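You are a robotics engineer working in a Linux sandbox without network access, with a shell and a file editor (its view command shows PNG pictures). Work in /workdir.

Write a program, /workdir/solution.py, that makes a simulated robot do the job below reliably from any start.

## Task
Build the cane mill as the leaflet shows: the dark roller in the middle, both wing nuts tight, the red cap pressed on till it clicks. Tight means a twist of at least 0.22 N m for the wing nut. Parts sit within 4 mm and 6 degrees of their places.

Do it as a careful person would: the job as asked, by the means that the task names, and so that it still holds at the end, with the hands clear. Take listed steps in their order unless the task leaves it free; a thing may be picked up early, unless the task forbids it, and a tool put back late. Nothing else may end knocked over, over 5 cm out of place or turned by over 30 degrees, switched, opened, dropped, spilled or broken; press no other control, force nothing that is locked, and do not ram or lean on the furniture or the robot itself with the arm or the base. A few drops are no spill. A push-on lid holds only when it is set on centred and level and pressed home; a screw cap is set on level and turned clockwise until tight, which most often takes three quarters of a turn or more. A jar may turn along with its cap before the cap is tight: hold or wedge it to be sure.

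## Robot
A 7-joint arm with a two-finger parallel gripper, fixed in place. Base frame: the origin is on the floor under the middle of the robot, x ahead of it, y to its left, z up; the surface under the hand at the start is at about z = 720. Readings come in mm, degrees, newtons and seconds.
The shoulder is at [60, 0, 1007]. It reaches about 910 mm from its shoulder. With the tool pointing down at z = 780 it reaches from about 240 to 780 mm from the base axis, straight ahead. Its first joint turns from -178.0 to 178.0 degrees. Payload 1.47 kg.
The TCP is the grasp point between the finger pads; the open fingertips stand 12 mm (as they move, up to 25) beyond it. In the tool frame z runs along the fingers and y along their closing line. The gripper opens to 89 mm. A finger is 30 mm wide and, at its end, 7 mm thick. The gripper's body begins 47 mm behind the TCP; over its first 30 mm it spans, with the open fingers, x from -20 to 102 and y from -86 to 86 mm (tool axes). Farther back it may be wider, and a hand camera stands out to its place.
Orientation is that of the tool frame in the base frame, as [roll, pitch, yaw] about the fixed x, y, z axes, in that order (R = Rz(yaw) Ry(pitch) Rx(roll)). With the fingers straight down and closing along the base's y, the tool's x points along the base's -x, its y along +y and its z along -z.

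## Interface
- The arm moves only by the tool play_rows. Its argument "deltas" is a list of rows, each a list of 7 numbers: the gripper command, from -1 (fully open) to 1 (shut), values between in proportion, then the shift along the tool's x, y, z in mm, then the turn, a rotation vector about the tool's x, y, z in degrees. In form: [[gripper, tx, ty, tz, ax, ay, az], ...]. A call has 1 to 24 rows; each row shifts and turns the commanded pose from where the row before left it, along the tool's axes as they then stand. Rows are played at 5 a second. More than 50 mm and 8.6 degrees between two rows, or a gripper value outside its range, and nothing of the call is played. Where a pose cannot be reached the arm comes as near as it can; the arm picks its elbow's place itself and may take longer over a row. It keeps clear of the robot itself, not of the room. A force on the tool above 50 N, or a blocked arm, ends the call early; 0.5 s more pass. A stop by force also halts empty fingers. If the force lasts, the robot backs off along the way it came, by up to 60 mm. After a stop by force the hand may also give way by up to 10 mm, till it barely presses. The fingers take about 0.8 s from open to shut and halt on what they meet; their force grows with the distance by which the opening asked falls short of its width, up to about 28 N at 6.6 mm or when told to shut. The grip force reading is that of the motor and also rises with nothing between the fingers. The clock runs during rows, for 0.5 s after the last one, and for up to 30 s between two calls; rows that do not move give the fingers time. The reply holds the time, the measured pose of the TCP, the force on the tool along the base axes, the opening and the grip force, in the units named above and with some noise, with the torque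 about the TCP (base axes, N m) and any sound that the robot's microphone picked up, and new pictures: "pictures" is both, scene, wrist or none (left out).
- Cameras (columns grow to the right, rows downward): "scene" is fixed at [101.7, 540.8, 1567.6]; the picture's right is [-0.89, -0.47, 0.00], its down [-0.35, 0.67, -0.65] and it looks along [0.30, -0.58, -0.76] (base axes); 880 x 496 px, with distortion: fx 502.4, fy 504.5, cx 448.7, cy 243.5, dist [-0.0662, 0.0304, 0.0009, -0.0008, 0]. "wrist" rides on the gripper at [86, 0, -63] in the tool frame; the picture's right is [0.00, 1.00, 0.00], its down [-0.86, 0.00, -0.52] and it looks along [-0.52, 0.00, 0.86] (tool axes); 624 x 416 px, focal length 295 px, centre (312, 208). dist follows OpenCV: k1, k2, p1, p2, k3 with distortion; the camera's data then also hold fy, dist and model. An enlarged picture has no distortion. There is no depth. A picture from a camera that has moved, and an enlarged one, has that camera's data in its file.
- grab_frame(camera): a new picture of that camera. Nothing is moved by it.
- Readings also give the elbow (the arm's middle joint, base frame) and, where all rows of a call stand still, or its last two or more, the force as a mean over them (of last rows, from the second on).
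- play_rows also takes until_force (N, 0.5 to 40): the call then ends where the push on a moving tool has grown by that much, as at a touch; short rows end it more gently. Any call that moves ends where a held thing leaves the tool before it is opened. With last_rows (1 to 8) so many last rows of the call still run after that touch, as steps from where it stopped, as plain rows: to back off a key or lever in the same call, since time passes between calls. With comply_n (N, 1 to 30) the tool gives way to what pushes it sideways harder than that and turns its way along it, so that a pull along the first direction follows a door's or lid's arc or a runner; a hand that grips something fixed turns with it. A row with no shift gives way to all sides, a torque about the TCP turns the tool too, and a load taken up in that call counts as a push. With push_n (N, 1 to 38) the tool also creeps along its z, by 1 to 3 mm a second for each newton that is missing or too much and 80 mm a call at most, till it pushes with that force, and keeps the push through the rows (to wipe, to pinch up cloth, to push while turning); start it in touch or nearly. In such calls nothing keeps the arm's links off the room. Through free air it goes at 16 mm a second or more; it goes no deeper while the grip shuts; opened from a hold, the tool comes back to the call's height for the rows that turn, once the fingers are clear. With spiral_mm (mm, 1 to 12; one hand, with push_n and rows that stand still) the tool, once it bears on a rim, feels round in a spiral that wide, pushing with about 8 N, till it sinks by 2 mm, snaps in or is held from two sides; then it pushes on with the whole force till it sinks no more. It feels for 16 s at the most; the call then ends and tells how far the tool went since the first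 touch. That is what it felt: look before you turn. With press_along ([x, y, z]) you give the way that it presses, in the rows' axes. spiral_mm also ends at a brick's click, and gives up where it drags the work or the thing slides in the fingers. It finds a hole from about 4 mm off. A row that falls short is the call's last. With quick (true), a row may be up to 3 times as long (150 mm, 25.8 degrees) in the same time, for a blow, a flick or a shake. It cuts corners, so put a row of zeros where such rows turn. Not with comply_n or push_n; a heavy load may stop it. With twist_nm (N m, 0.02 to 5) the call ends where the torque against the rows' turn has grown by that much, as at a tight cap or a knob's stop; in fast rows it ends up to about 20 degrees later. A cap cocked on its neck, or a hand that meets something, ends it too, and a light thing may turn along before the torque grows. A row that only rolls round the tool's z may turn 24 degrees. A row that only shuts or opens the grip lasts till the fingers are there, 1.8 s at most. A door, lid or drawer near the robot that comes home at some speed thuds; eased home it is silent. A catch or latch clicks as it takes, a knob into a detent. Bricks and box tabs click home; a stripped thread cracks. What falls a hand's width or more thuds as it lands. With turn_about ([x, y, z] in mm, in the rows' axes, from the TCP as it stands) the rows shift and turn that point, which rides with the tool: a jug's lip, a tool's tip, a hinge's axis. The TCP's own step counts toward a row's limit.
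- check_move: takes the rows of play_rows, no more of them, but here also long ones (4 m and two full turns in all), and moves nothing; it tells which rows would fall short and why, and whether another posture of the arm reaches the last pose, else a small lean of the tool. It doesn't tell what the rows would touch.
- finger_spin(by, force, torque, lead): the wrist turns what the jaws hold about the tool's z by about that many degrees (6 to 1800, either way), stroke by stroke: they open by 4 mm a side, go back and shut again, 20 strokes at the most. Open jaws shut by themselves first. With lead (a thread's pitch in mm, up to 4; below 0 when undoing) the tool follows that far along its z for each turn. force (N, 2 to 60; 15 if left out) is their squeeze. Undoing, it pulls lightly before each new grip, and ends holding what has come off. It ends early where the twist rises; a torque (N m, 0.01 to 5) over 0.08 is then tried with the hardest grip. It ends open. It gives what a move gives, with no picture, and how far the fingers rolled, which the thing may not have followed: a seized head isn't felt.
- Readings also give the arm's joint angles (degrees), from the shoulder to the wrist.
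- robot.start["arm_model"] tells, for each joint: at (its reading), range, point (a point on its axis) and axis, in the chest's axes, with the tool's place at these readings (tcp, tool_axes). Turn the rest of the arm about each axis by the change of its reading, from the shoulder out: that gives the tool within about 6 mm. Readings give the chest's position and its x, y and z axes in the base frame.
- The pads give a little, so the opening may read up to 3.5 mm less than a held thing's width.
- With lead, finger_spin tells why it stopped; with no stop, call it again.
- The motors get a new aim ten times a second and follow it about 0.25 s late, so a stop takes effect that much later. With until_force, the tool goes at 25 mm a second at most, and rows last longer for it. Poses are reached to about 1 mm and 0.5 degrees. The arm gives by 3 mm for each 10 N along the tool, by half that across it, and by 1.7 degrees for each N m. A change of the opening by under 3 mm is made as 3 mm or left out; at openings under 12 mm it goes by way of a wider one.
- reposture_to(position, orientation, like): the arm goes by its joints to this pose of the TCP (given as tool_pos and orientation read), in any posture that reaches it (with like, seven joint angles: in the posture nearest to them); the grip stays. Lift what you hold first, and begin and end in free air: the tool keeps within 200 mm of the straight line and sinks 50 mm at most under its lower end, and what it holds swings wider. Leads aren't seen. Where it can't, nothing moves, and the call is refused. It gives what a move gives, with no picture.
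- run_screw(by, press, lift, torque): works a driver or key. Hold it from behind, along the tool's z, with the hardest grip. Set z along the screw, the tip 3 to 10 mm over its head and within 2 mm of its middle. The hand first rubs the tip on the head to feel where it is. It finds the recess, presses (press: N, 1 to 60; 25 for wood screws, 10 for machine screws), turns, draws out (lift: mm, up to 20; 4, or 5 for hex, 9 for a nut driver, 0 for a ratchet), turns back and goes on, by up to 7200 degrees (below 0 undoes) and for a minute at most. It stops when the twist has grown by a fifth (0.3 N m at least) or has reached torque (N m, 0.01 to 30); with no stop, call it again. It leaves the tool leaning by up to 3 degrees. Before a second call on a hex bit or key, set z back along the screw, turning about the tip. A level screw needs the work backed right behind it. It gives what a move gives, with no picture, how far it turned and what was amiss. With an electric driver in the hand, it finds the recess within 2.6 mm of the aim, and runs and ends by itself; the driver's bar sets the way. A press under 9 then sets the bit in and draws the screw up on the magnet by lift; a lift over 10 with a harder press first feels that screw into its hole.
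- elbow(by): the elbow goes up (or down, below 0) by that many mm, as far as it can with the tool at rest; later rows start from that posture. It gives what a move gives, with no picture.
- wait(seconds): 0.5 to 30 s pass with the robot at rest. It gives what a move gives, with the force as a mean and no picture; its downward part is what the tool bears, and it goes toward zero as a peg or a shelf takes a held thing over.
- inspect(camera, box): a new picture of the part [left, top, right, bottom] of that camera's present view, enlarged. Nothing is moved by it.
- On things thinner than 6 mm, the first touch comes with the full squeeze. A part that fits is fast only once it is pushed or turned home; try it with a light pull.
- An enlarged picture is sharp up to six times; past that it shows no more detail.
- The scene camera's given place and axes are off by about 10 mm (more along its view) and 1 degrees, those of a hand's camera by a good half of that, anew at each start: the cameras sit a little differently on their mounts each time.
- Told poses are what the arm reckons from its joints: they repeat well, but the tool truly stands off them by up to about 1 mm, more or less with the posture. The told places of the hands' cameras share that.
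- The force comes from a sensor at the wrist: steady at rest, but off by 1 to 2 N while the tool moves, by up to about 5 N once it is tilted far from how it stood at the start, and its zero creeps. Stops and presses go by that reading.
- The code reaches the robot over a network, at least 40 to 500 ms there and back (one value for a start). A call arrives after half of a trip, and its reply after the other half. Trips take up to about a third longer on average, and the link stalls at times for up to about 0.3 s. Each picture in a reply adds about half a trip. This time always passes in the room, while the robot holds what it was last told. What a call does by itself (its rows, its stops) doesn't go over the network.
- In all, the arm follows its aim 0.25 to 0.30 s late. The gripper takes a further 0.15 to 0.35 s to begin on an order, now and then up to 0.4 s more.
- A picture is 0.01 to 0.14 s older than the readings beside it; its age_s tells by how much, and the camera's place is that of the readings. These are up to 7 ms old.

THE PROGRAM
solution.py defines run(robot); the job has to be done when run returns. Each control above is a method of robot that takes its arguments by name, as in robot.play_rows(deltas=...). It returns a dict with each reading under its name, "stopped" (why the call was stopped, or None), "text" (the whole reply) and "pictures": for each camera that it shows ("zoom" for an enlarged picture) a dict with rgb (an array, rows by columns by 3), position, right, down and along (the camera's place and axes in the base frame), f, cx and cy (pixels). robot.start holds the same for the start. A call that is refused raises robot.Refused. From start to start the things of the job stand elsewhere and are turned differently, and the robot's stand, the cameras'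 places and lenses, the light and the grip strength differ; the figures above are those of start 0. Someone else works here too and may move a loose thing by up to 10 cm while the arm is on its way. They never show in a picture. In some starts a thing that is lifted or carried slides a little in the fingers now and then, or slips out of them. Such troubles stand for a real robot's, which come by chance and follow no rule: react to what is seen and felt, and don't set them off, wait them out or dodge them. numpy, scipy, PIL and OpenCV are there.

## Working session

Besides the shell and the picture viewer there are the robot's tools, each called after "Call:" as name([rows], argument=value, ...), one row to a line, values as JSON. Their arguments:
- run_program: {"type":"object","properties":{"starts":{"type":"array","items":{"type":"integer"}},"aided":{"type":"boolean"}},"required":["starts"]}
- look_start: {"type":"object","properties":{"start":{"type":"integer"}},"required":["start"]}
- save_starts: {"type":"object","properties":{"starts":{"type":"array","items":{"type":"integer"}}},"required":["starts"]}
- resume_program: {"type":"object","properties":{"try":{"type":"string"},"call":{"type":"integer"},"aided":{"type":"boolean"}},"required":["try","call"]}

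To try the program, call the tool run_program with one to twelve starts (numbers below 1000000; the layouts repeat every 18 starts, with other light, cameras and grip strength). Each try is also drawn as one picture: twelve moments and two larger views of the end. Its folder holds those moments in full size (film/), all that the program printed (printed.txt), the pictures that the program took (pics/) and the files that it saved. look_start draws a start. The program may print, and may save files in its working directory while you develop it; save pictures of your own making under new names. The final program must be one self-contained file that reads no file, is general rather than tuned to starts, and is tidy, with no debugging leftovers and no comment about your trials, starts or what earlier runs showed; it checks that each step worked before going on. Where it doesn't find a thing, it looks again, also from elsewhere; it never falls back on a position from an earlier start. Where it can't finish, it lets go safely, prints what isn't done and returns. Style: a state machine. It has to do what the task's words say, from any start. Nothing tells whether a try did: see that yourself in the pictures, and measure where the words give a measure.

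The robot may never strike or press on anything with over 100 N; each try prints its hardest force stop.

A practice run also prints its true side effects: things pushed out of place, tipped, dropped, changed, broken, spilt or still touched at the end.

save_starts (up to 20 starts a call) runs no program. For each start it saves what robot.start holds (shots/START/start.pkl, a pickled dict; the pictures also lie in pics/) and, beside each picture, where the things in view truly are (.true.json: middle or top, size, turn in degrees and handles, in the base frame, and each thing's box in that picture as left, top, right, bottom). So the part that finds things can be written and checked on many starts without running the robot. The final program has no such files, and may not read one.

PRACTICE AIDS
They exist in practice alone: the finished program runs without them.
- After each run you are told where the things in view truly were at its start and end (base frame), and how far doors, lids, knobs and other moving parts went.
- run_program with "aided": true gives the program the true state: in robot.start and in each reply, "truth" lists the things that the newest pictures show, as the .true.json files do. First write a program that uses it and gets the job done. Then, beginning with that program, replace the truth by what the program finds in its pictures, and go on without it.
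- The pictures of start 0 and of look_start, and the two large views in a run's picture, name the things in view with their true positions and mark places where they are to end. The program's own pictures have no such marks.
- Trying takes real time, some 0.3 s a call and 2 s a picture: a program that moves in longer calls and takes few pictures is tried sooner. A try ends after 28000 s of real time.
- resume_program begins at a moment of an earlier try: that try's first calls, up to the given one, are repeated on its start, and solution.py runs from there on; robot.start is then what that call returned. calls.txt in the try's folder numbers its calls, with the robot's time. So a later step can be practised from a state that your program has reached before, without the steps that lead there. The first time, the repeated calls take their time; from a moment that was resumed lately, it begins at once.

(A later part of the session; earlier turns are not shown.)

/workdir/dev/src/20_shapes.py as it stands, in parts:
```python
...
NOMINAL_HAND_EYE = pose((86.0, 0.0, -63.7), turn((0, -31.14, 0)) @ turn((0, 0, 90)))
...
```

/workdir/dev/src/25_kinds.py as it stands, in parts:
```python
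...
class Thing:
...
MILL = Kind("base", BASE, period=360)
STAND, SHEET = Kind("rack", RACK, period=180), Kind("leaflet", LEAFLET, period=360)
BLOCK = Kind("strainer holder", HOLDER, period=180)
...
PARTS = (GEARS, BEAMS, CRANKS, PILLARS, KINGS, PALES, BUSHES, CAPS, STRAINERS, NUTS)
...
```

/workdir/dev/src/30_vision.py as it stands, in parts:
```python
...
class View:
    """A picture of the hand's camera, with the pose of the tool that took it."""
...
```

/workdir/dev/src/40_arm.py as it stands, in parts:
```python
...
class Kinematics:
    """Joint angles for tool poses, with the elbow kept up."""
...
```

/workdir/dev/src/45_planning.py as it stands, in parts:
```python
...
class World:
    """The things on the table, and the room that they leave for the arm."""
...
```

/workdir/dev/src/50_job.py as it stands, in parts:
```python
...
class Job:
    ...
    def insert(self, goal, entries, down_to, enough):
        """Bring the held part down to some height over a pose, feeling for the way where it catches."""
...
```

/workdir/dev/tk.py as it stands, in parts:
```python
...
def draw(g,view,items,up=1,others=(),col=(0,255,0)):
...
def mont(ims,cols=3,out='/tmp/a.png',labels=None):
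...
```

```bash
cd /workdir/dev; cat src/50_job.py
```

```text
# --------------------------------------------------------------------------------------
# The job
# --------------------------------------------------------------------------------------

NUT_TORQUE = 0.33
GIVE = 0.6              # mm by which the arm yields to a newton along the tool
PATIENCE = 12           # troubles in one step before the job is given up
TILES = ((0, 0, 324, 216), (300, 0, 624, 216), (0, 150, 324, 366), (300, 150, 624, 366))
NEAR_TILES = ((0, 50, 324, 266), (300, 50, 624, 266))


class State(enum.Enum):
    SURVEY = enum.auto()        # look over the whole table
    SEARCH = enum.auto()        # look round the place where a thing was lost
    CHOOSE = enum.auto()        # plan the next move of a part
    LOCATE = enum.auto()
    PICK = enum.auto()
    SET_DOWN = enum.auto()      # on the table, to be taken again in a better way
    SEAT = enum.auto()          # in the mill
    TIGHTEN = enum.auto()
    PRESS = enum.auto()
    CHECK = enum.auto()
    RECOVER = enum.auto()
    DONE = enum.auto()


class Job:
    """Builds the mill. Each state is a method that returns the next state or raises Trouble."""

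    def __init__(self, robot):
        self.arm = Arm(robot)
        self.world = World(self.arm.kinematics)
        self.steps, self.built = leaflet_steps(), []
        self.hue = self.mill = None
        self.plan, self.building = None, False
        self.grasp = None       # the held part's pose in the tool's frame
        self.lost_at = None     # where to search
        self.troubles = []      # the states that failed in the present step
        self.sweeps = 0

    def run(self, state=State.SURVEY):
        while state is not State.DONE:
            try:
                state = getattr(self, state.name.lower())()
            except Trouble as trouble:
                print(f"{self.step.name}: {trouble}")
                self.troubles.append(state)
                state = State.RECOVER if len(self.troubles) < PATIENCE + 4 else State.DONE
        left = [step.name for step in self.steps[len(self.built):]]
        print("Not done: " + ", ".join(left) if left else "The mill is built.")

    @property
    def step(self):
        return self.steps[len(self.built)]

    @property
    def held(self):
        """The held part's pose."""
        return self.arm.tool @ self.grasp

    def bodies(self, *left_out):
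        return [t.body for t in self.world.without(*left_out)]

    # ---- moving about

    def go(self, goal, **options):
        stopped = self.arm.move(goal, **options)
        if stopped or self.arm.miss(goal)[0] > 6:
            raise Trouble(f"a move did not arrive ({stopped})")

    def go_high(self, goal, joints=None):
        stopped = self.arm.reposture(goal, joints)
        if stopped:
            raise Trouble(f"a move over the table was stopped ({stopped})")

    def way_up(self, tool, rise, near=None):
        thing = self.plan.thing if self.grasp is not None else None
        load = thing and (thing.kind.shape, self.grasp)
        way = self.world.way_up(tool, rise, self.world.without(thing), load, near)
        if not way:
            raise Trouble("there is no free way for the arm")
        return way

    def rise(self, by):
        """Straight up by so much at least, gently at first, and on to a pose over everything."""
        aim = self.arm.aim
        way, clear = self.way_up(aim, by, self.arm.joints), shifted(aim, UP * min(by, 30))
        stopped = self.arm.follow(between(aim, clear, 10) + between(clear, way.corner)
                                  + between(way.corner, way.top))
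        if stopped:
            raise Trouble(f"the way up was stopped ({stopped})")

    def come_over(self, tool, height, rise):
        """From over everything to some height over a pose."""
        way, goal = self.way_up(tool, rise), shifted(tool, UP * height)
        self.go_high(way.top, way.joints)
        stopped = self.arm.follow(between(way.top, way.corner) + between(way.corner, goal), rest=2)
        if stopped or self.arm.miss(goal)[0] > 6:
            raise Trouble(f"the way down did not arrive ({stopped})")

    # ---- looking

    def sweep(self):
        """Views of the whole table, from other places each time."""
        views, aside = [], wrap(9 * self.sweeps, 28)
        stations = [((azimuth + aside, 500, 1150, 33), (None, *TILES)) for azimuth in (-56, -28, 0, 28, 56)]
        stations += [((azimuth + aside, 380, 1100, 8), NEAR_TILES) for azimuth in (48, 16, -16, -48)]
        self.sweeps += 1
        self.arm.set_jaws(FULL_OPENING)
        for station, windows in stations:
            self.go_high(polar_pose(*station, 0, 0))
            views += [self.arm.look(window) for window in windows]
        return views

    def find_mill(self, views):
        """Find the base, and from close views of it, how the camera sits on the hand."""
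        arm, self.hue = self.arm, table_hue(views)
        finder = Finder(views, self.hue)
        found = finder.find(MILL, 1, least=0.2)
        if not found:
            raise Trouble("the mill's base was not found")
        mill = found[0]
        close = best_views(views, BASE, mill.pose, most=3)
        azimuth, radius = polar_of(mill.pose)[:2]
        for z, *attitude in ((260, 0, 0, -125), (200, 0, 0, -40), (260, 15, 12, 40), (200, 0, 0, 110)):
            self.go_high(polar_pose(azimuth, radius - 20, TABLE + 260, *attitude))
            self.go(shifted(arm.aim, UP * (z - 260)), rest=1)
            close += [arm.look_at(apply(mill.pose, BASE.corners)),
                      arm.look_at(apply(mill.pose, [(SLOT_X, 0, 40), (0, 70, 44), (0, -70, 44)]))]
        self.go(shifted(arm.aim, UP * 60))
        hand_eye, mill.pose, support = calibrate(close, mill.pose)
        if support < 0.3:
            raise Trouble("the mill's base was not seen clearly")
        for view in views:
            view.hand_eye = arm.hand_eye = hand_eye
        self.mill, self.world.table = mill, finder.table
        self.world.things = [mill, find_leaflet([v for v in views if v.f < 1.2 * views[0].f], mill)]

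    def forget_moved(self, views, things):
        """Forget those of the things that the views should show and do not. Returns them."""
        moved = []
        for thing in things:
            others = self.bodies(thing)
            showing = best_views(views, *thing.body, others, most=2, least=0.7)
            if showing and fit_pose(showing, *thing.body, (1, 1, 0, 0, 0, 1), others, reach=2)[1] < 0.4:
                moved.append(thing)
        self.world.things = self.world.without(*moved)
        return moved

    def find_missing(self, views):
        world = self.world
        self.forget_moved(views, world.movable())
        if world.missing():
            finder = Finder(views, self.hue, world.things, world.table)
            world.things = finder.known
            for usual in (True, False):
                for kind in world.missing():
                    rests = kind.rests[:1] if usual and kind not in (KINGS, PALES) else kind.rests
                    if usual or len(rests) > 1:
                        finder.find(kind, kind.count - len(world.all(kind)), rests)

    def refit(self, thing, views):
        """Correct a loose thing's pose from close views. Returns whether the last one shows it there."""
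        shape, others = thing.kind.shape, self.bodies(thing)
        turns = (0,) if thing.kind.period == 0 and thing.tilt < 5 else (0, -4, 4, -8, 8)
        T = search_pose(views[-1:], shape, thing.pose, 6, 1.0, turns, others)
        T, _ = fit_pose(views, shape, T, (2, 2, 0.2, 0.2, 0.2, 4), others)
        T, support = fit_pose(views[-1:], shape, T, (0.5, 0.5, 0, 0, 0, 0.3), others)
        if support > 0.45:
            thing.pose = T
        return support > 0.45

    def refit_grasp(self):
        """Look how the part lies between the fingers, where it may have slid or swung."""
        thing, grip = self.plan.thing, self.plan.hold.grip
        shape, others = thing.kind.shape, self.bodies(thing)
        views = [self.arm.look_at(apply(self.held, shape.corners), 12)]
        tool = views[0].tool
        T, across = tool @ self.grasp, tool[:3, 1]
        down, at = unit(np.cross(np.cross(across, -UP), across)), apply(T, grip.at)
        slips = np.array(list(itertools.product(range(-1, 14), np.arange(-4, 5) * min(5, 120 / shape.radius))))
        T = best_of(views, shape, T, [shifted(turned(T, across * a, at), down * d) for d, a in slips], 1.0,
                    others, 0.02 * np.sqrt(np.abs(slips)).sum(1))[1]
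        T, support = fit_pose(views, shape, T, (0.3, 1, 0.3, 0.3, 0.5, 3 if grip.round else 0.5), others,
                              axes=np.c_[np.cross(across, down), across, down], about=at)
        if support < 0.4:
            raise Trouble(f"the {thing.kind.name} was not seen in the hand")
        self.grasp = inverse(tool) @ T
        self.grasp[1, 3] -= apply(self.grasp, grip.at)[1]       # the pads centre it

    def on_shaft(self, goal):
        """Look at the roller under the held part. Returns the part's place on the roller as that stands."""
        roller = min((t for t in self.built if t.kind in (KINGS, PALES)),
                     key=lambda t: np.linalg.norm(t.pose[:2, 3] - goal[:2, 3]))
        shape, upright = roller.kind.shape, pose((*goal[:2, 3], roller.pose[2, 3]), goal[:3, :3])
        top = Shape(shape.solids[2:], 0.7)
        others = [*self.bodies(roller, self.plan.thing), (self.plan.thing.kind.shape, self.held)]
        views = [self.arm.look_at(apply(upright, shape.solids[3].corners), 12)]
        T = search_pose(views, top, upright, 3.5, 0.5, np.arange(-45, 45, 3), others)
        T, support = fit_pose(views, top, T, (1.5, 1.5, 0.3, 0, 0, 5), others, reach=0.7)
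        if support < 0.3:
            raise Trouble(f"the {roller.kind.name}'s shaft was not seen")
        spin = wrap(heading(T[:3, 0]) - heading(goal[:3, 0]), 90) * bool(self.plan.thing.kind.period)
        return pose((*T[:2, 3], goal[2, 3]), turn(UP * spin) @ goal[:3, :3])

    # ---- handling the held part

    def height(self, goal):
        return self.held[2, 3] - goal[2, 3]

    def carry_to(self, T, **options):
        self.go(T @ inverse(self.grasp), **options)

    def still_holding(self):
        return self.grasp is not None and self.arm.opening > max(0.6 * self.plan.hold.grip.width, 2.0)

    def lower(self, goal, entries, force, down_to=0.0):
        """Move the held part down over a pose, slowly where it may meet something, till it is resisted."""
        levels, end = [self.height(goal)], down_to or -GIVE * force
        while levels[-1] > end:
            near = levels[-1] < 6 or any(-2.5 < levels[-1] - entry < 6 for entry in entries)
            levels.append(max(levels[-1] - (2 if near else 5), end))
        path = [shifted(goal, UP * z) @ inverse(self.grasp) for z in levels[1:]]
        self.arm.follow(path, rest=2, until_force=force)
        if not self.still_holding():
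            raise Trouble(f"the {self.plan.thing.kind.name} left the hand")

    def insert(self, goal, entries, down_to, enough):
        """Bring the held part down to some height over a pose, feeling for the way where it catches."""
        for _ in range(len(entries) + 2):
            self.lower(goal, entries, 5, down_to)
            stuck = self.height(goal)
            if stuck > down_to + 2.5:
                self.lower(goal, entries, 9, down_to)
            if self.height(goal) < enough:
                return
            if self.height(goal) > stuck - 2.5:
                self.arm.follow([], rest=5, push_n=9, spiral_mm=2.5)
                if self.height(goal) < stuck - 2:
                    goal = shifted(goal, (self.held[:3, 3] - goal[:3, 3]) * (1, 1, 0))
        raise Trouble(f"the {self.plan.thing.kind.name} did not go in")

    def let_go(self):
        self.plan.thing.pose, self.grasp = self.held, None
        self.arm.set_jaws(self.plan.hold.grip.width + 7)

    def screw(self, degrees, axis, lead=0.0, pace=8.0, **options):
        """Turn the tool clockwise about an upright axis, sinking by lead for each full turn."""
        angles = np.linspace(0, degrees, int(np.ceil(abs(degrees) / pace)) + 1)[1:]
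        return self.arm.follow([shifted(turned(self.arm.aim, -UP * a, axis), -UP * lead * a / 360)
                                for a in angles], **options)

    # ---- states

    def survey(self):
        for _ in range(2):
            views = self.sweep()
            if self.mill is None:
                self.find_mill(views)
            self.find_missing(views)
            if not self.world.missing():
                break
        return State.CHOOSE

    def search(self):
        point, count, self.lost_at = np.r_[self.lost_at[:2], TABLE], len(self.world.things), None
        ring, views = point + np.c_[circle(110, sides=8), np.zeros(8)], []
        self.arm.set_jaws(FULL_OPENING)
        for out, left in ((8, -24), (-22, 0), (8, 24)):
            self.go_high(self.world.vantage(point, out, left))
            views += [self.arm.look(), self.arm.look_at(ring, 0)]
        self.find_missing(views)
        return State.CHOOSE if len(self.world.things) > count or not self.world.missing() else State.SURVEY

    def choose(self):
        if len(self.built) == len(self.steps):
            return State.DONE
        step, world, best = self.step, self.world, None
        self.plan, parts = None, world.loose(step.kind)
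        if not parts:
            raise Trouble(f"no {step.kind.name} was found")
        places = copies(shifted(self.mill.pose @ step.place, UP * step.release),
                        0 if step.kind is NUTS else step.kind.period)
        for part in parts:
            best = world.transfer(part, places, step.entries[0] + 15, True, best.cost if best else 12) or best
        self.building = best is not None
        for way, part in itertools.product((world.stand_up, world.lay_over), parts):
            best = best or way(part)
        if not best:
            raise Trouble(f"the {step.kind.name} cannot be taken")
        self.plan = best
        return State.LOCATE

    def locate(self):
        arm, world, plan, thing = self.arm, self.world, self.plan, self.plan.thing
        before, corners = thing.pose, apply(thing.pose, thing.kind.shape.corners)
        if arm.jaws < FULL_OPENING:
            arm.set_jaws(FULL_OPENING)
        self.go_high(world.vantage(thing.middle, -12, 14 * (-1) ** len(self.troubles)))
        near = [t for t in world.movable() if np.linalg.norm(t.middle - thing.middle) < 230]
        moved = self.forget_moved([arm.look()], near)
        if moved:
            self.lost_at = moved[0].middle
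            raise Trouble(f"a {moved[0].kind.name} is not where it was")
        views = [arm.look_at(corners, 20)]
        self.come_over(plan.pick, HOVER, HOVER)
        if not self.refit(thing, [*views, arm.look_at(corners)]):
            raise Trouble(f"the {thing.kind.name} is not where it was")
        if thing.kind.period == 0 and thing.tilt < 5:
            plan.pick = shifted(plan.pick, thing.pose[:3, 3] - before[:3, 3])
        else:
            plan.pick = thing.pose @ inverse(before) @ plan.pick
        return State.PICK

    def pick(self):
        arm, plan, grip = self.arm, self.plan, self.plan.hold.grip
        self.world.failed_holds.append(plan.hold)
        arm.set_jaws(plan.opening)
        self.go(shifted(plan.pick, UP * 45))
        if arm.move(plan.pick, step=8, rest=1, until_force=8) and arm.miss(plan.pick)[0] > 2.5:
            raise Trouble(f"the fingers met something on their way to the {plan.thing.kind.name}")
        at = apply(inverse(arm.tool) @ plan.pick @ inverse(plan.hold.tool), grip.at) * (1, 0, 1)
        arm.set_jaws(0)
        if not -min(5, grip.width / 2) < arm.opening - grip.width < 2:
            arm.set_jaws(plan.opening)
            raise Trouble(f"the {plan.thing.kind.name} is not between the fingers")
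        R = plan.hold.tool[:3, :3].T
        self.grasp = pose(at - R @ grip.at, R)
        self.world.failed_holds.pop()
        self.rise(HOVER)
        return State.SEAT if self.building else State.SET_DOWN

    def set_down(self):
        plan = self.plan
        goal = plan.drop @ inverse(plan.hold.tool)
        entry = 22 * (goal[2, 3] > TABLE + 4 and goal[2, 2] > 0.9)      # into the rack or the holder
        self.come_over(plan.drop, entry + 20, HOVER)
        self.refit_grasp()
        self.carry_to(shifted(goal, UP * (entry + 8)))
        self.insert(goal, (entry,), 0, 10)
        self.let_go()
        self.rise(HOVER)
        return State.CHOOSE

    def seat(self):
        plan, step = self.plan, self.step
        goal = shifted(plan.drop @ inverse(plan.hold.tool), -UP * step.release)
        hover = step.entries[0] - step.release + 20
        self.come_over(plan.drop, hover, hover)
        self.refit_grasp()
        first = self.on_shaft(goal) if step.caught else goal
        self.carry_to(shifted(first, UP * (step.entries[0] + 7)))
        if step.kind is NUTS:
            return State.TIGHTEN
        if step.caught:
            self.insert(first, step.entries, step.caught, step.caught + 3)
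            self.carry_to(shifted(goal, UP * step.caught), step=1, rest=1)
        push_fit = step.kind in (BUSHES, CAPS)
        self.insert(goal, step.entries, step.release,
                    step.entries[-1] - 0.9 if push_fit else min(step.entries[-1] / 2, 10))
        self.let_go()
        plan.thing.pose = goal
        return State.PRESS if push_fit else State.CHECK

    def press(self):
        """Press a bush or the cap home with the fingertips."""
        arm, thing = self.arm, self.plan.thing
        opening = 18.0 if thing.kind is BUSHES else 0.0
        home = pose((*thing.pose[:2, 3], heights(thing.body)[1] + fingertip(opening)), arm.aim[:3, :3])
        self.go(shifted(home, UP * (self.step.entries[-1] + 4)), step=15)
        arm.set_jaws(opening)
        arm.move(shifted(home, -UP * 2), step=2, rest=2, until_force=3)
        for force in (15, 26, 38):
            if arm.tool[2, 3] - home[2, 3] > 1.2 or thing.kind is CAPS:
                arm.follow([], rest=12, push_n=force, comply_n=2)
        pressed = arm.tool[2, 3] - home[2, 3] < 2.8
        arm.move(shifted(arm.aim, UP * 30), step=5, rest=2)
        if not pressed:
            raise Trouble(f"the {thing.kind.name} could not be pressed home")
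        return State.CHECK

    def tighten(self):
        arm, plan, step = self.arm, self.plan, self.step
        goal = plan.drop @ inverse(plan.hold.tool)
        axis = goal[:3, 3]
        self.screw(-150 - arm.joints[6], axis)
        goal = pose(axis, yaw=heading(self.held[:3, 0]))
        self.carry_to(shifted(goal, UP * (step.entries[0] + 7)))
        self.lower(goal, step.entries, 4)
        arm.move(shifted(arm.aim, -UP * 2.5), rest=3)
        for _ in range(4):
            self.screw(75, axis, 1.25, twist_nm=0.1, rest=3)
        for stroke in range(30):
            arm.set_jaws(54)
            self.screw(-180, axis)
            arm.set_jaws(0)
            if stroke % 3 == 0:
                self.refit_grasp()
            if self.screw(180, axis, 1.25, twist_nm=0.1, rest=3):
                break
        for _ in range(12):
            self.screw(4, axis, 0, pace=2, rest=3)
            if abs(arm.reply["wrist_torque"][2]) > NUT_TORQUE:
                break
        self.let_go()
        plan.thing.pose = pose(axis, yaw=heading(plan.thing.pose[:3, 0]))
        return State.CHECK

    def check(self):
        """See that the part sits in its place."""
        thing, step = self.plan.thing, self.step
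        shape, place, others = thing.kind.shape, thing.pose, self.bodies(thing)
        self.rise(step.entries[0] + 15)
        self.go(self.arm.aim @ pose(Y * 60 * (step.kind is STRAINERS)), rest=1)
        views, levels = [self.arm.look_at(apply(place, shape.corners), 20)], np.arange(-12, 25)
        T = best_of(views, shape, place, [shifted(place, UP * z) for z in levels], 1.0, others,
                    0.02 * np.sqrt(np.abs(levels)))[1]
        T, support = fit_pose(views, shape, T, (0.5, 0.5, 0.5, 0.5, 0.5, 3), others, about=T[:3, 3])
        if support < 0.4 or np.linalg.norm(T[:3, 3] - place[:3, 3]) > 4.5:
            raise Trouble(f"the {thing.kind.name} is not in its place")
        thing.built_in = True
        self.built.append(thing)
        self.troubles, self.world.failed_holds = [], []
        return State.CHOOSE

    def recover(self):
        """Get the hand out of the way. Try again with a part that it still holds; else look for that part."""
        arm, plan, failed = self.arm, self.plan, self.troubles[-1]
        if self.still_holding():
            if State.SET_DOWN not in self.troubles[-2:-1]:
                self.rise(self.step.entries[0] + 20)
                if self.building and self.troubles[-2:] != [failed] * 2:
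                    return State.SEAT
                plan.drop, self.building = plan.pick, False
                return State.SET_DOWN
            arm.move(shifted(arm.aim, UP * (TABLE - arm.aim[2, 3])), step=5, until_force=4)
            self.let_go()
        if plan and self.lost_at is None:
            self.lost_at = plan.thing.middle if self.grasp is None else self.held[:3, 3]
            self.world.things = self.world.without(plan.thing)
        self.grasp = self.plan = None
        if arm.tool[2, 3] < self.world.ceiling():
            try:
                self.rise(HOVER)
            except Trouble:
                arm.move(shifted(arm.aim, UP * max(0, self.world.ceiling() + 30 - arm.aim[2, 3])), step=20)
        if len(self.troubles) >= PATIENCE:
            return State.DONE
        return State.SURVEY if self.lost_at is None else State.SEARCH


def run(robot):
    Job(robot).run()
```

```bash
cd /workdir/dev; cat exp/harness.py dbuild.py build.py f.sh m.py tk.py plantest.py; ls exp ../runs
```

```text
# ---- dev harness
MAX_TROUBLE=3
import re,pickle,time,base64,traceback
np.set_printoptions(precision=1,suppress=True,linewidth=200)
KINDS={k.name:k for k in (MILL,STAND,SHEET,BLOCK,*PARTS)}
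class H: n=0; job=None; f=None; t0=0; quiet=0; before=None; sups=None
def log(*a):
    H.f.write(re.sub(r'(?<=[^ ]) +',' ',' '.join(f'{x:.2f}' if isinstance(x,float) else str(x) for x in a)).replace('[ ','[').replace(' ]',']').replace("'",'').replace('until_force','uf')+'\n'); H.f.flush()
class Spy:
    def __init__(s,r): s._r=r; s.start=r.start; s.Refused=r.Refused
    def __getattr__(s,name):
        f=getattr(s._r,name)
        def g(**k):
            H.n+=1
            try: r=f(**k)
            except s.Refused as e: log(H.n,name,'REFUSED',e); raise
            if name in('inspect','grab_frame'): return r
            if name=='check_move': return r
            if r['stopped']: H.stops.write(f'{H.n} {r["stopped"]}\n'); H.stops.flush()
            o={a:b for a,b in k.items() if a not in('deltas','position','orientation','like')}
            extra=''
            if 'deltas' in k:
                d=np.array(k['deltas']); extra=f'{len(d)}r z{d[:,3].sum():.0f}'
            j=H.job; rel=''
            if j is not None and j.mill is not None and j.grasp is not None:
                R=Rotation.from_euler("xyz", r["orientation"], degrees=True).as_matrix()
                P=inverse(j.mill.pose)@pose(r['tool_pos'],R)@j.grasp; rel=f'part {P[:3,3]} yaw {heading(P[:3,0]):.1f} tilt {angle_between(P[:3,2],UP):.1f}'
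            else: rel=f"at {np.array(r['tool_pos'])}"
            if j is not None and 'deltas' in k and not r['stopped'] and 'push_n' not in k:
                A=j.arm.aim
                for x in k['deltas']: A=A@pose(x[1:4],turn(x[4:]))
                rel+=f" e{np.array(r['tool_pos'])-A[:3,3]}"
            T=[l for l in r['text'].split('\n') if l and not any(l.startswith(x) for x in('clock','tool_pos','orientation','contact_force','wrist_torque','width','grip_force','joint angles','elbow','chest','truth','joints allow','mean force'))]
            T=[re.sub(r'; the commanded pose.*','',l).replace('the force on the tool changed by as much as was asked','touch').replace('stopped in row ','@').replace('the tool went since the first touch','went') for l in T]
            log(f'  {H.n} t{r["clock"]:.0f}',name.replace('play_rows','rows'),extra,o or '','->',rel,'F',np.array(r.get('mean force',r['contact_force'])),'Mz %.2f'%r['wrist_torque'][2],'w',r['width'],' | '.join(T)[:330])
            return r
        return g
def overlay(view,items,name):
    im=view.rgb.copy()
    for sh,T,col,others in items:
        p,d=view.outline(sh,T,others,most=3000)
        for u in view.project(apply(T,p)): cv2.circle(im,(int(round(u[0]*16)),int(round(u[1]*16))),9,col,-1,cv2.LINE_AA,4)
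    cv2.imwrite(f'ov_{H.n:04d}_{name}.jpg',im[...,::-1],[cv2.IMWRITE_JPEG_QUALITY,92])
_fit=fit_pose
def fit_pose(views,shape,T,spread,others=(),*a,**k):
    P,s=_fit(views,shape,T,spread,others,*a,**k)
    name=next((k.name for k in KINDS.values() if k.shape is shape),'x').replace(' ','_')
    if H.sups is not None: H.sups.append((name,s))
    if not H.quiet:
        R=views[0].tool[:3,:3]; T=H.before if H.before is not None else T; H.before=None
        log(f'  {H.n} fit {name} s {s:.2f} d(tool) {R.T@(apply(P,shape.middle)-apply(T,shape.middle))} rot {R.T@turn_of(P[:3,:3]@T[:3,:3].T)}')
        overlay(views[-1],[(shape,P,(0,255,0),others)],name)
    return P,s
def hinted(name,f):
    m=getattr(Job,name)
    def g(s,*a,**k):
        H.before=f(s,*a)
        return m(s,*a,**k)
    setattr(Job,name,g)
hinted('refit',lambda s,t,*a:t.pose); hinted('check',lambda s:s.plan.thing.pose); hinted('refit_grasp',lambda s:s.held); hinted('on_shaft',lambda s,g:pose((*g[:2,3],TABLE+31.8),g[:3,:3]))
_fm=Job.forget_moved
def forget_moved(s,views,things):
    H.quiet+=1; H.sups=[]
    r=_fm(s,views,things); H.quiet-=1
    if H.sups: log(f'  {H.n} review',' '.join(f'{n[:4]}{v:.2f}' for n,v in sorted(H.sups,key=lambda x:x[1])[:3]),'moved',[(t.kind.name,t.middle) for t in r])
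    H.sups=None
    return r
Job.forget_moved=forget_moved
_fmi=Job.find_missing
def find_missing(s,views):
    old=list(s.world.things); _fmi(s,views); new=[t for t in s.world.things if t not in old]
    log('  found',[f'{t.kind.name} {t.middle}@{t.tilt:.0f}' for t in new] if len(new)<6 else len(new),'missing',[k.name for k in s.world.missing()])
    if len(views)<10: pickle.dump(dict(snap=snapshot(s),new=[s.world.things.index(t) for t in new],views=pack(views)),open(f'search{H.n}.pkl','wb'))
Job.find_missing=find_missing
def pack(v): return [dict(rgb=cv2.imencode('.png',x.rgb)[1],f=x.f,centre=x.centre,tool=x.tool,opening=x.opening) for x in v]
def quiet(f):
    def g(*a,**k):
        H.quiet+=1
        try: return f(*a,**k)
        finally: H.quiet-=1
    return g
Finder.find=quiet(Finder.find); calibrate=quiet(calibrate); find_leaflet=quiet(find_leaflet)
_sweep=Job.sweep
def sweep(s):
    v=_sweep(s)
    pickle.dump(pack(v),open(f'sweep{s.sweeps}.pkl','wb'))
    return v
Job.sweep=sweep
def snapshot(j):
    w=j.world
    return dict(things=[(t.kind.name,t.pose,t.built_in) for t in w.things],built=[w.things.index(t) for t in j.built],table=w.table,hue=j.hue,he=j.arm.hand_eye,n=H.n,sweeps=j.sweeps,jaws=j.arm.jaws,
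                start={k:(v if k!='pictures' else {'wrist':{**v['wrist'],'rgb':np.zeros((416,624,0),np.uint8)}}) for k,v in j.arm.robot.start.items() if k in('arm_model','chest position','pictures')})
def restore(j,d):
    w=j.world; w.things=[Thing(KINDS[n],T,b) for n,T,b in d['things']]; j.built=[w.things[i] for i in d['built']]
    w.table=d['table']; j.hue=d['hue']; j.arm.hand_eye=d['he']; H.n=d['n']; j.sweeps=d['sweeps']; j.mill=w.all(MILL)[0]; j.arm.jaws=d['jaws']
def traced(name):
    f=getattr(Job,name)
    def g(s):
        if name=='choose':
            pickle.dump(snapshot(s),open(f'snap_{H.n}.pkl','wb'))
            if len(s.built)>=STOP_AT: return State.DONE
        log(f'{H.n} [{time.time()-H.t0:.0f}s] {name.upper()}',s.steps[min(len(s.built),len(s.steps)-1)].name)
        try: r=f(s)
        except Trouble as e:
            log(f'{H.n} TROUBLE in {name}:',e)
            if len(s.troubles)>=MAX_TROUBLE: raise SystemError(str(e))
            raise
        if name=='survey':
            log('  he',s.arm.hand_eye[:3,3]-NOMINAL_HAND_EYE[:3,3],'mill',s.mill.pose[:3,3],heading(s.mill.pose[:3,0]))
        if name=='choose' and r is State.LOCATE:
            p=s.plan; h=p.hold
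            log(f'  plan {p.thing.kind.name} {p.thing.middle}@{p.thing.tilt:.0f} build={s.building} g{p.thing.kind.grips.index(h.grip)} hc{h.cost:.1f} c{p.cost:.1f} lean {lean(p.pick):.0f}/{lean(p.drop):.0f} spin {polar_of(p.pick)[5]:.0f}/{polar_of(p.drop)[5]:.0f} to {p.drop[:3,3]}')
        return r
    setattr(Job,name,g)
for st in State:
    if hasattr(Job,st.name.lower()): traced(st.name.lower())
_print=print
def print(*a): pass
def run(robot):
    H.f=open('log.txt','w'); H.stops=open('stops.txt','w'); H.t0=time.time(); cv2.setNumThreads(1)
    spy=Spy(robot); d=pickle.loads(base64.b64decode(RESUME)) if RESUME else None
    if d: spy.start={**robot.start,**d['start']}
    j=H.job=Job(spy)
    if d: restore(j,d)
    try:
        if 'EXPERIMENT' in globals(): EXPERIMENT(j)
        else: j.run(State.CHOOSE if d else State.SURVEY)
    except Exception as e:
        log(traceback.format_exc() if not isinstance(e,Trouble) else ''); _print('ENDED',repr(e))
    _print(f'built {len(j.built)} calls {H.n} real {time.time()-H.t0:.0f}s cpu {time.process_time():.0f}s')
# usage: dbuild.py stop_at [snapshot|-] [extra files]
import sys,subprocess,base64,os
os.chdir('/workdir/dev')
snap=sys.argv[2] if len(sys.argv)>2 and sys.argv[2]!='-' else None
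open('/tmp/cfg.py','w').write(f"STOP_AT={sys.argv[1]}\nRESUME={base64.b64encode(open(snap,'rb').read()) if snap else None!r}\n")
subprocess.run(['python','build.py','99','/tmp/cfg.py','exp/harness.py',*sys.argv[3:]])
# usage: build.py [upto] [extra files...]  -> /workdir/solution.py
import sys,glob,os
here=os.path.dirname(os.path.abspath(__file__))
upto=int(sys.argv[1]) if len(sys.argv)>1 else 99
s=''.join(open(f).read() for f in sorted(glob.glob(here+'/src/*.py')) if int(os.path.basename(f)[:2])<=upto)
for f in sys.argv[2:]: s+='\n'+open(f).read()
s=s.rstrip()+'\n'
compile(s,'solution.py','exec')
open('/workdir/solution.py','w').write(s); print(len(s.splitlines()),'lines')
#!/bin/bash
# compact view of a log: states, fits, stops and guarded moves.  usage: f.sh run [from_call] [to_call]
awk -v a=${2:-0} -v b=${3:-99999} '{n=$1+0; if(n>0)c=n} c>=a&&c<=b' /workdir/runs/$1*/log.txt | grep -E "s\] |TROUBLE|fit |plan |@[0-9]|\{|found|moved \[\(|Error|^X|sound|click|thud" | grep -vE "\] (CHOOSE|LOCATE|PICK|CHECK)|uf: 8\} -> at [^@]*$" | sed -E 's/ t[0-9]+ rows//; s/ rot \[[^]]*\]//' | cut -c1-${W:-190}
import sys,glob; sys.path.insert(0,'/workdir/dev'); import tk,cv2,os
fs=[f for a in sys.argv[2:] for f in sorted(glob.glob(a))]; cols=int(sys.argv[1])
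sc=1 if cols<=2 else 2/cols
tk.mont([cv2.resize(cv2.imread(f)[...,::-1],None,fx=sc,fy=sc,interpolation=cv2.INTER_AREA) for f in fs],cols,labels=[os.path.basename(f) for f in fs])
# dev toolkit: loads the source pieces
import glob,os,pickle,sys,time
_here=os.path.dirname(os.path.abspath(__file__))
def load(upto=99):
    g={}
    for f in sorted(glob.glob(_here+'/src/*.py')):
        if int(os.path.basename(f)[:2])<=upto: exec(compile(open(f).read(),f,'exec'),g)
    return g
def draw(g,view,items,up=1,others=(),col=(0,255,0)):
    import numpy as np,cv2
    im=view.rgb.copy()
    if up!=1: im=cv2.resize(im,None,fx=up,fy=up,interpolation=cv2.INTER_CUBIC)
    for sh,T in items:
        p,d=view.outline(sh,T,[o for o in others if o[0] is not sh],most=100000)
        for u in (view.project(g['apply'](T,p))+.5)*up-.5:
            cv2.circle(im,(int(round(u[0]*16)),int(round(u[1]*16))),10,col,-1,cv2.LINE_AA,4)
    return im
def mont(ims,cols=3,out='/tmp/a.png',labels=None):
    from PIL import Image,ImageDraw
    w=max(i.shape[1] for i in ims);h=max(i.shape[0] for i in ims)
    W=Image.new('RGB',(w*cols,h*((len(ims)+cols-1)//cols)))
    for j,i in enumerate(ims):
        im=Image.fromarray(i)
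        if labels: ImageDraw.Draw(im).text((3,3),str(labels[j]),fill=(0,255,255))
        W.paste(im,((j%cols)*w,(j//cols)*h))
    W.save(out)
def pics(g,run,he=None,opening=88.8):
    import json,numpy as np
    from PIL import Image
    out={}
    for f in sorted(glob.glob(f'/workdir/runs/{run}/pics/*.png')):
        if 'scene' in f: continue
        j=json.load(open(f[:-4]+'.json')); j['rgb']=np.array(Image.open(f).convert('RGB'))
        out[os.path.basename(f)[:-4]]=g['View'](j,g['NOMINAL_HAND_EYE'] if he is None else he,opening)
    return out
import sys; sys.path.insert(0,'/workdir/dev')
import tk,pickle,json,time; G=tk.load(45); globals().update(G)
np.set_printoptions(precision=0,suppress=True,linewidth=150)
KINDS={k.name:k for k in (MILL,STAND,SHEET,BLOCK,*PARTS)}
def desc(p):
    h=p.hold; t=h.tool
    return f'g{p.thing.kind.grips.index(h.grip)} hc{h.cost:.1f} c{p.cost:.1f} lean {lean(p.pick):.0f}/{lean(p.drop):.0f} spin {polar_of(p.pick)[5]:.0f}/{polar_of(p.drop)[5]:.0f}'
def one(s):
    he,L,table=pickle.load(open(f'survey/found{s}.pkl','rb'))
    st=pickle.load(open(f'/workdir/shots/{s}/start.pkl','rb'))
    w=World(Kinematics(st)); w.table=table
    w.things=[Thing(KINDS[n],T) for n,T in L if n!='leaflet']; mill=w.all(MILL)[0]
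    if s!=9: w.things.append(Thing(SHEET,mill.pose@pose((165,-30,0))))
    out=f'== {s}\n'; t0=time.time()
    for step in leaflet_steps():
        goal=mill.pose@step.place; places=copies(goal,0 if step.kind is NUTS else step.kind.period)
        for n in range(4):
            t1=time.time(); C=w.loose(step.kind)
            if not C: out+=f'  {step.name}: none\n'; break
            P=[p for p in (w.transfer(t,places,step.entries[0]+15,True) for t in C) if p]
            if P:
                p=min(P,key=lambda p:p.cost)
                if VERB or p.cost>5: out+=f'  {step.name}: {desc(p)} {time.time()-t1:.1f}s\n'
                p.thing.pose=p.drop@inverse(p.hold.tool); p.thing.built_in=True; break
            p=next((p for f in (w.stand_up,w.lay_over) for t in C if (p:=f(t))),None)
            if not p:
                out+=f'  {step.name}: NO PLAN {[(t.middle,round(t.tilt)) for t in C]} {time.time()-t1:.1f}s\n'; C[0].pose=goal; C[0].built_in=True; break
            new=p.drop@inverse(p.hold.tool)
            if VERB or step.kind is not NUTS or time.time()-t1>20 or new[2,2]<.9: out+=f'  {step.name}: stage {p.thing.middle[:2]}@{p.thing.tilt:.0f} -> {new[:3,3]}@{angle_between(new[:3,2],UP):.0f} {desc(p)} {time.time()-t1:.1f}s\n'
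            p.thing.pose=new
    return out+f'  t={time.time()-t0:.0f}\n'
if __name__=='__main__':
    S=[int(a) for a in sys.argv[1:]]; VERB=len(S)<2
    import multiprocessing as mp
    with mp.Pool(2) as p:
        for o in p.imap(one,S): print(o,end='',flush=True)
../runs:
002_start0
003_start2
004_start0
005_start0
006_start0
007_start0
008_start0
009_start0
009_start1
009_start2
009_start3
009_start4
009_start5
010_start10
010_start11
010_start12
010_start13
010_start14
010_start15
010_start16
010_start17
010_start6
010_start7
010_start8
010_start9
011_start0
012_start0
013_start0
014_start0
015_start0
016_start0
017_start0
018_start0
019_start0
020_start0
021_start0
022_start3
022_start5
022_start6
023_start3
023_start5
023_start6

exp:
e1.py
harness.py
survey1.py
```

View /workdir/start0/pics/000_scene.png

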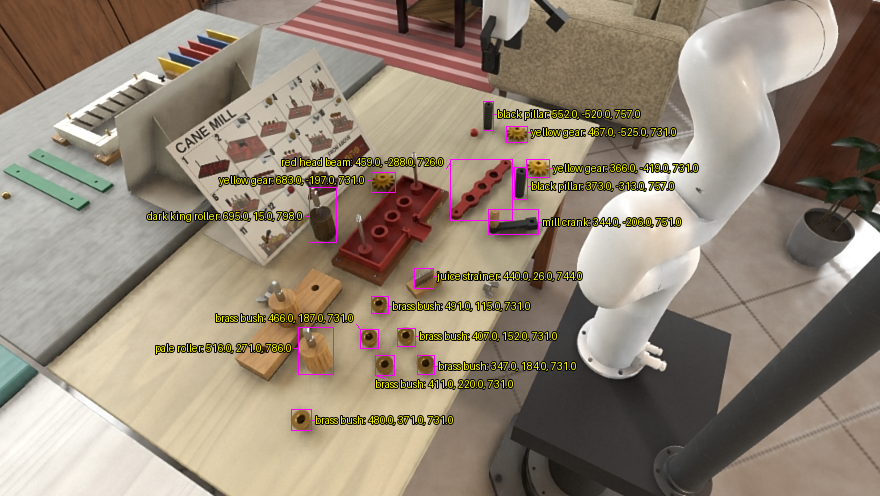

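```bash
cd /workdir/dev; ls ../runs/023_start6 | tr '\n' ' ' | cut -c1-1500; echo; W=230 ./f.sh 023_start6 455 600; cat exp/e1.py; tail -5 ../runs/023_start6/calls.txt
```

```text
calls.txt film film.png log.txt ov_0077_strainer.jpg ov_0085_strainer.jpg ov_0091_strainer.jpg ov_0098_bush.jpg ov_0120_bush.jpg ov_0128_bush.jpg ov_0141_bush.jpg ov_0148_bush.jpg ov_0156_bush.jpg ov_0169_bush.jpg ov_0176_bush.jpg ov_0184_bush.jpg ov_0197_bush.jpg ov_0204_dark_roller.jpg ov_0212_dark_roller.jpg ov_0218_dark_roller.jpg ov_0225_pale_roller.jpg ov_0233_pale_roller.jpg ov_0240_pale_roller.jpg ov_0247_pale_roller.jpg ov_0255_pale_roller.jpg ov_0267_pale_roller.jpg ov_0275_pale_roller.jpg ov_0282_pale_roller.jpg ov_0289_pillar.jpg ov_0297_pillar.jpg ov_0304_pillar.jpg ov_0311_pillar.jpg ov_0319_pillar.jpg ov_0326_pillar.jpg ov_0333_head_beam.jpg ov_0341_head_beam.jpg ov_0347_head_beam.jpg ov_0354_bush.jpg ov_0362_bush.jpg ov_0363_x.jpg ov_0378_bush.jpg ov_0385_bush.jpg ov_0393_bush.jpg ov_0394_x.jpg ov_0411_bush.jpg ov_0418_bush.jpg ov_0426_bush.jpg ov_0437_bush.jpg ov_0445_bush.jpg ov_0446_x.jpg ov_0458_bush.jpg ov_0465_wing_nut.jpg ov_0473_wing_nut.jpg ov_0484_wing_nut.jpg ov_0506_wing_nut.jpg ov_0514_wing_nut.jpg ov_0525_wing_nut.jpg ov_0533_wing_nut.jpg pics printed.txt search114.pkl search500.pkl search546.pkl search71.pkl snap_114.pkl snap_141.pkl snap_169.pkl snap_197.pkl snap_218.pkl snap_240.pkl snap_260.pkl snap_282.pkl snap_304.pkl snap_326.pkl snap_347.pkl snap_378.pkl snap_411.pkl snap_430.pkl snap_458.pkl snap_477.pkl snap_500.pkl snap_518.pkl snap_60.pkl snap_632.pkl snap_71.pkl snap_718.pkl snap_91.pkl solution.py stops.txt sweep1.pkl sweep2.pkl swe

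  458 fit bush s 0.89 d(tool) [0.2 -0.7 -0.5]
  plan wing nut [317.3 336. 729.3]@90 build=False g1 hc4.1 c10.7 lean 57/33 spin 113/6 to [343.1 346.7 749.7]
  465 fit wing_nut s 0.78 d(tool) [0.4 0.4 -0.2]
  465 fit wing_nut s 0.88 d(tool) [0. -0. 0.]
470 [1492s] SET_DOWN left wing nut
  473 fit wing_nut s 0.93 d(tool) [0.7 0.3 -0.6]
  475 7r z9 {uf: 5} -> part [-149.9 363.4 1.4] yaw -44.9 tilt 0.2 F [0. -0.9 0.2] Mz -0.02 w 43.50 @4: touch
  plan wing nut [330.9 334.4 733.6]@0 build=True g0 hc0.0 c0.2 lean 0/0 spin -84/-5 to [480.7 76.8 890.9]
  484 fit wing_nut s 0.72 d(tool) [0.5 0.4 0.1]
  484 fit wing_nut s 0.81 d(tool) [0. -0.2 -0.]
489 [1548s] SEAT left wing nut
  490 t965 reposture_to -> part [-10.4 150.4 253.3] yaw -145.7 tilt 0.1 F [1.3 -3.5 -0.6] Mz -0.01 w 0.00 heard: thud | stopped: the held thing left the tool
490 TROUBLE in seat: a move over the table was stopped (the held thing left the tool; the commanded pose is now the measured one)
490 [1552s] RECOVER left wing nut
490 [1552s] SEARCH left wing nut
  found [wing nut [737.6 582.8 732.1]@0] missing []
  plan wing nut [348.3 -4.6 729.3]@90 build=False g1 hc2.0 c3.2 lean 0/0 spin -92/-69 to [332.4 253.9 746.]
  506 fit wing_nut s 0.80 d(tool) [0.1 1.2 0.]
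  506 fit wing_nut s 0.83 d(tool) [-0.2 0.1 -0.]
511 [1643s] SET_DOWN left wing nut
  514 fit wing_nut s 0.88 d(tool) [0.2 0.4 -0.6]
  516 7r z11 {uf: 5} -> part [-140.6 265.5 10.8] yaw 22.2 tilt 90.0 F [0.1 -0.2 0.] Mz 0.00 w 43.50 @4: touch
  plan wing nut [335.5 247.7 730.8]@90 build=False g1 hc4.1 c10.8 lean 57/33 spin 112/-3 to [347.5 260.1 749.7]
  525 fit wing_nut s 0.74 d(tool) [3.6 0.8 1.4]
  525 fit wing_nut s 0.78 d(tool) [-0.1 0.1 -0.1]
530 [1699s] SET_DOWN left wing nut
  533 fit wing_nut s 0.74 d(tool) [0.8 0.1 -0.1]
  535 7r z9 {uf: 5} -> part [-145.3 276.8 1.4] yaw -45.0 tilt 0.4 F [-0.1 -0.4 0.1] Mz -0.05 w 25.50 @5: touch
535 TROUBLE in set_down: the wing nut left the hand
535 [1718s] RECOVER left wing nut
536 [1723s] SEARCH left wing nut
  537 3r z0 -> at [348.7 260. 1000.9] e[1.1 -0.2 -0.2] F [0.4 -0.7 -0.3] Mz -0.05 w 88.80 heard: thud
  found [] missing [wing nut]
546 [1750s] SURVEY left wing nut
  589 review wing0.16 gear0.86 cran0.87 moved [(wing nut, array([737.6, 582.8, 732.1]))]
  found [] missing [wing nut]
def press(self):
    arm, thing = self.arm, self.plan.thing
    k=len(self.built)
    opening = 18.0
    home = pose((*thing.pose[:2, 3], heights(thing.body)[1] + fingertip(opening)), arm.aim[:3, :3])
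    inward = unit((SHOULDER - home[:3, 3]) * (1, 1, 0)); ax=np.c_[-inward,np.cross(UP,-inward),UP]
    self.go(shifted(home, UP * (self.step.entries[-1] + 4)), step=15)
    arm.set_jaws(opening)
    arm.move(shifted(home,UP*5),step=2,until_force=3,rest=2)
    def rep(l):
        F=np.array(arm.reply.get('mean force',arm.force))
        log('X',l,'tip',(arm.tool[:3,3]-home[:3,3])@ax,'F',F@ax,'M',np.array(arm.reply['wrist_torque'])@ax*100,'rot',turn_of(arm.tool[:3,:3]@home[:3,:3].T)@ax,'w',arm.opening); return F
    rep('touch')
    if k==1:
        F=np.zeros(3)
        for i in range(16):
            arm.move(shifted(arm.aim,-UP*3+F*(0.4,0.4,0)+inward*(0.7 if F[2]<14 else 0.2)),step=1.5,rest=3); F=rep('fb')
            if F[2]>40: break
    elif k==2:
        for f in (15,22,30,38):
            try: arm.follow([],rest=12,push_n=f,comply_n=2)
            except Trouble: arm.follow([],rest=12,push_n=f)
            rep(f'push{f}')
    else:
        F=np.zeros(3)
        for i in range(16):
            A=shifted(arm.aim,-UP*3+F*(0.4,0.4,0)+inward*(0.7 if F[2]<14 else 0.2))
            arm.follow([turned(A,UP*a,A[:3,3]) for a in (4,0,-4,0)],rest=3); F=rep('tw')
            if F[2]>40: break
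    arm.move(shifted(arm.aim,UP*(F[2]*0.6 if k!=2 else 10)),step=4)
    arm.aim=arm.tool if k==2 else arm.aim
    if k==2:
        arm.move(shifted(arm.aim,UP*40)); arm.aim=arm.tool
    return State.CHECK
Job.press=press; traced('press')
713 1277.0 s inspect
714 1277.5 s inspect
715 1280.3 s reposture_to
716 1280.7 s inspect
717 1281.2 s inspect
```

```bash
cd /workdir/dev; cat caltest.py | head -20; cat > lib.py <<'EOF'
import sys; sys.path.insert(0,'/workdir/dev')
import tk,pickle,json,time,glob,os; G=tk.load(45); globals().update(G)
np.set_printoptions(precision=1,suppress=True,linewidth=170)
KINDS={k.name:k for k in (MILL,STAND,SHEET,BLOCK,*PARTS)}
def unpack(L,he):
    out=[]
    for d in L:
        C=d['tool']@NOMINAL_HAND_EYE
        out.append(View(dict(rgb=cv2.imdecode(d['rgb'],1),f=d['f'],cx=d['centre'][0]+.5,cy=d['centre'][1]+.5,position=C[:3,3],right=C[:3,0],down=C[:3,1],along=C[:3,2]),he,d['opening']))
    return out
def world_of(d):
    w=World(Kinematics(d['start'])); w.things=[Thing(KINDS[n],T,b) for n,T,b in d['things']]; w.table=d['table']; return w
def load(f): return pickle.load(open(glob.glob('/workdir/runs/'+f)[0],'rb'))
EOF
python - <<'EOF'
exec(open('/workdir/dev/lib.py').read())
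d=load('023_start6/search500.pkl'); s=d['snap']; V=unpack(d['views'],s['he']); w=world_of(s)
tk.mont([tk.draw(G,v,[t.body for t in w.things if t.kind in (SHEET,)]) for v in V],2)
EOF
```

```text
import sys; sys.path.insert(0,'/workdir/dev'); import tk,pickle,numpy as np,glob,time,cv2,os
cv2.setNumThreads(1)
G=tk.load(); globals().update(G); np.set_printoptions(precision=1,suppress=True,linewidth=200)
def unpack(L,he):
    out=[]
    for d in L:
        v=View(dict(rgb=cv2.imdecode(d['rgb'],1),f=d['f'],cx=d['centre'][0]+.5,cy=d['centre'][1]+.5,right=X,down=Y,along=UP,position=(0,0,0)),he,d['opening']); v.tool=d['tool']; out.append(v)
    return out
if __name__=='__main__':
  rng=np.random.default_rng(1)
  for run,ref in (('023_start3','022_start3'),('023_start5',)*2,('023_start6',)*2):
    d=pickle.load(open(sorted(glob.glob(f'/workdir/runs/{ref}/snap_*.pkl'),key=os.path.getmtime)[0],'rb')); he=d['he']; M=d['things'][0][1]
    P=tk.pics(G,run); names=[n for n in P if 44<int(n[:3])<60 and 'zoom' in n][-8:]; close=[P[n] for n in names]
    sw=unpack(pickle.load(open(f'/workdir/runs/{run}/sweep1.pkl','rb')),he)
    close=best_views(sw,BASE,M,most=3)+close
    for k in range(int(sys.argv[1])):
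        he0=NOMINAL_HAND_EYE if k==0 else he@pose(rng.normal(size=3)*(6,6,11),turn(rng.normal(size=3)*0.7))
        for v in close: v.hand_eye=he0
        t=time.time(); h,m,s=calibrate(close,nudged(M,np.eye(3),M[:3,3],np.r_[rng.normal(size=2)*7,0,0,0,rng.normal()]))
        print(run,(inverse(he)@he0)[:3,3],'->',h[:3,3]-NOMINAL_HAND_EYE[:3,3],turn_of(h[:3,:3]@he[:3,:3].T)*10,m[:2,3],np.round(s,2),f'{time.time()-t:.0f}s')
```

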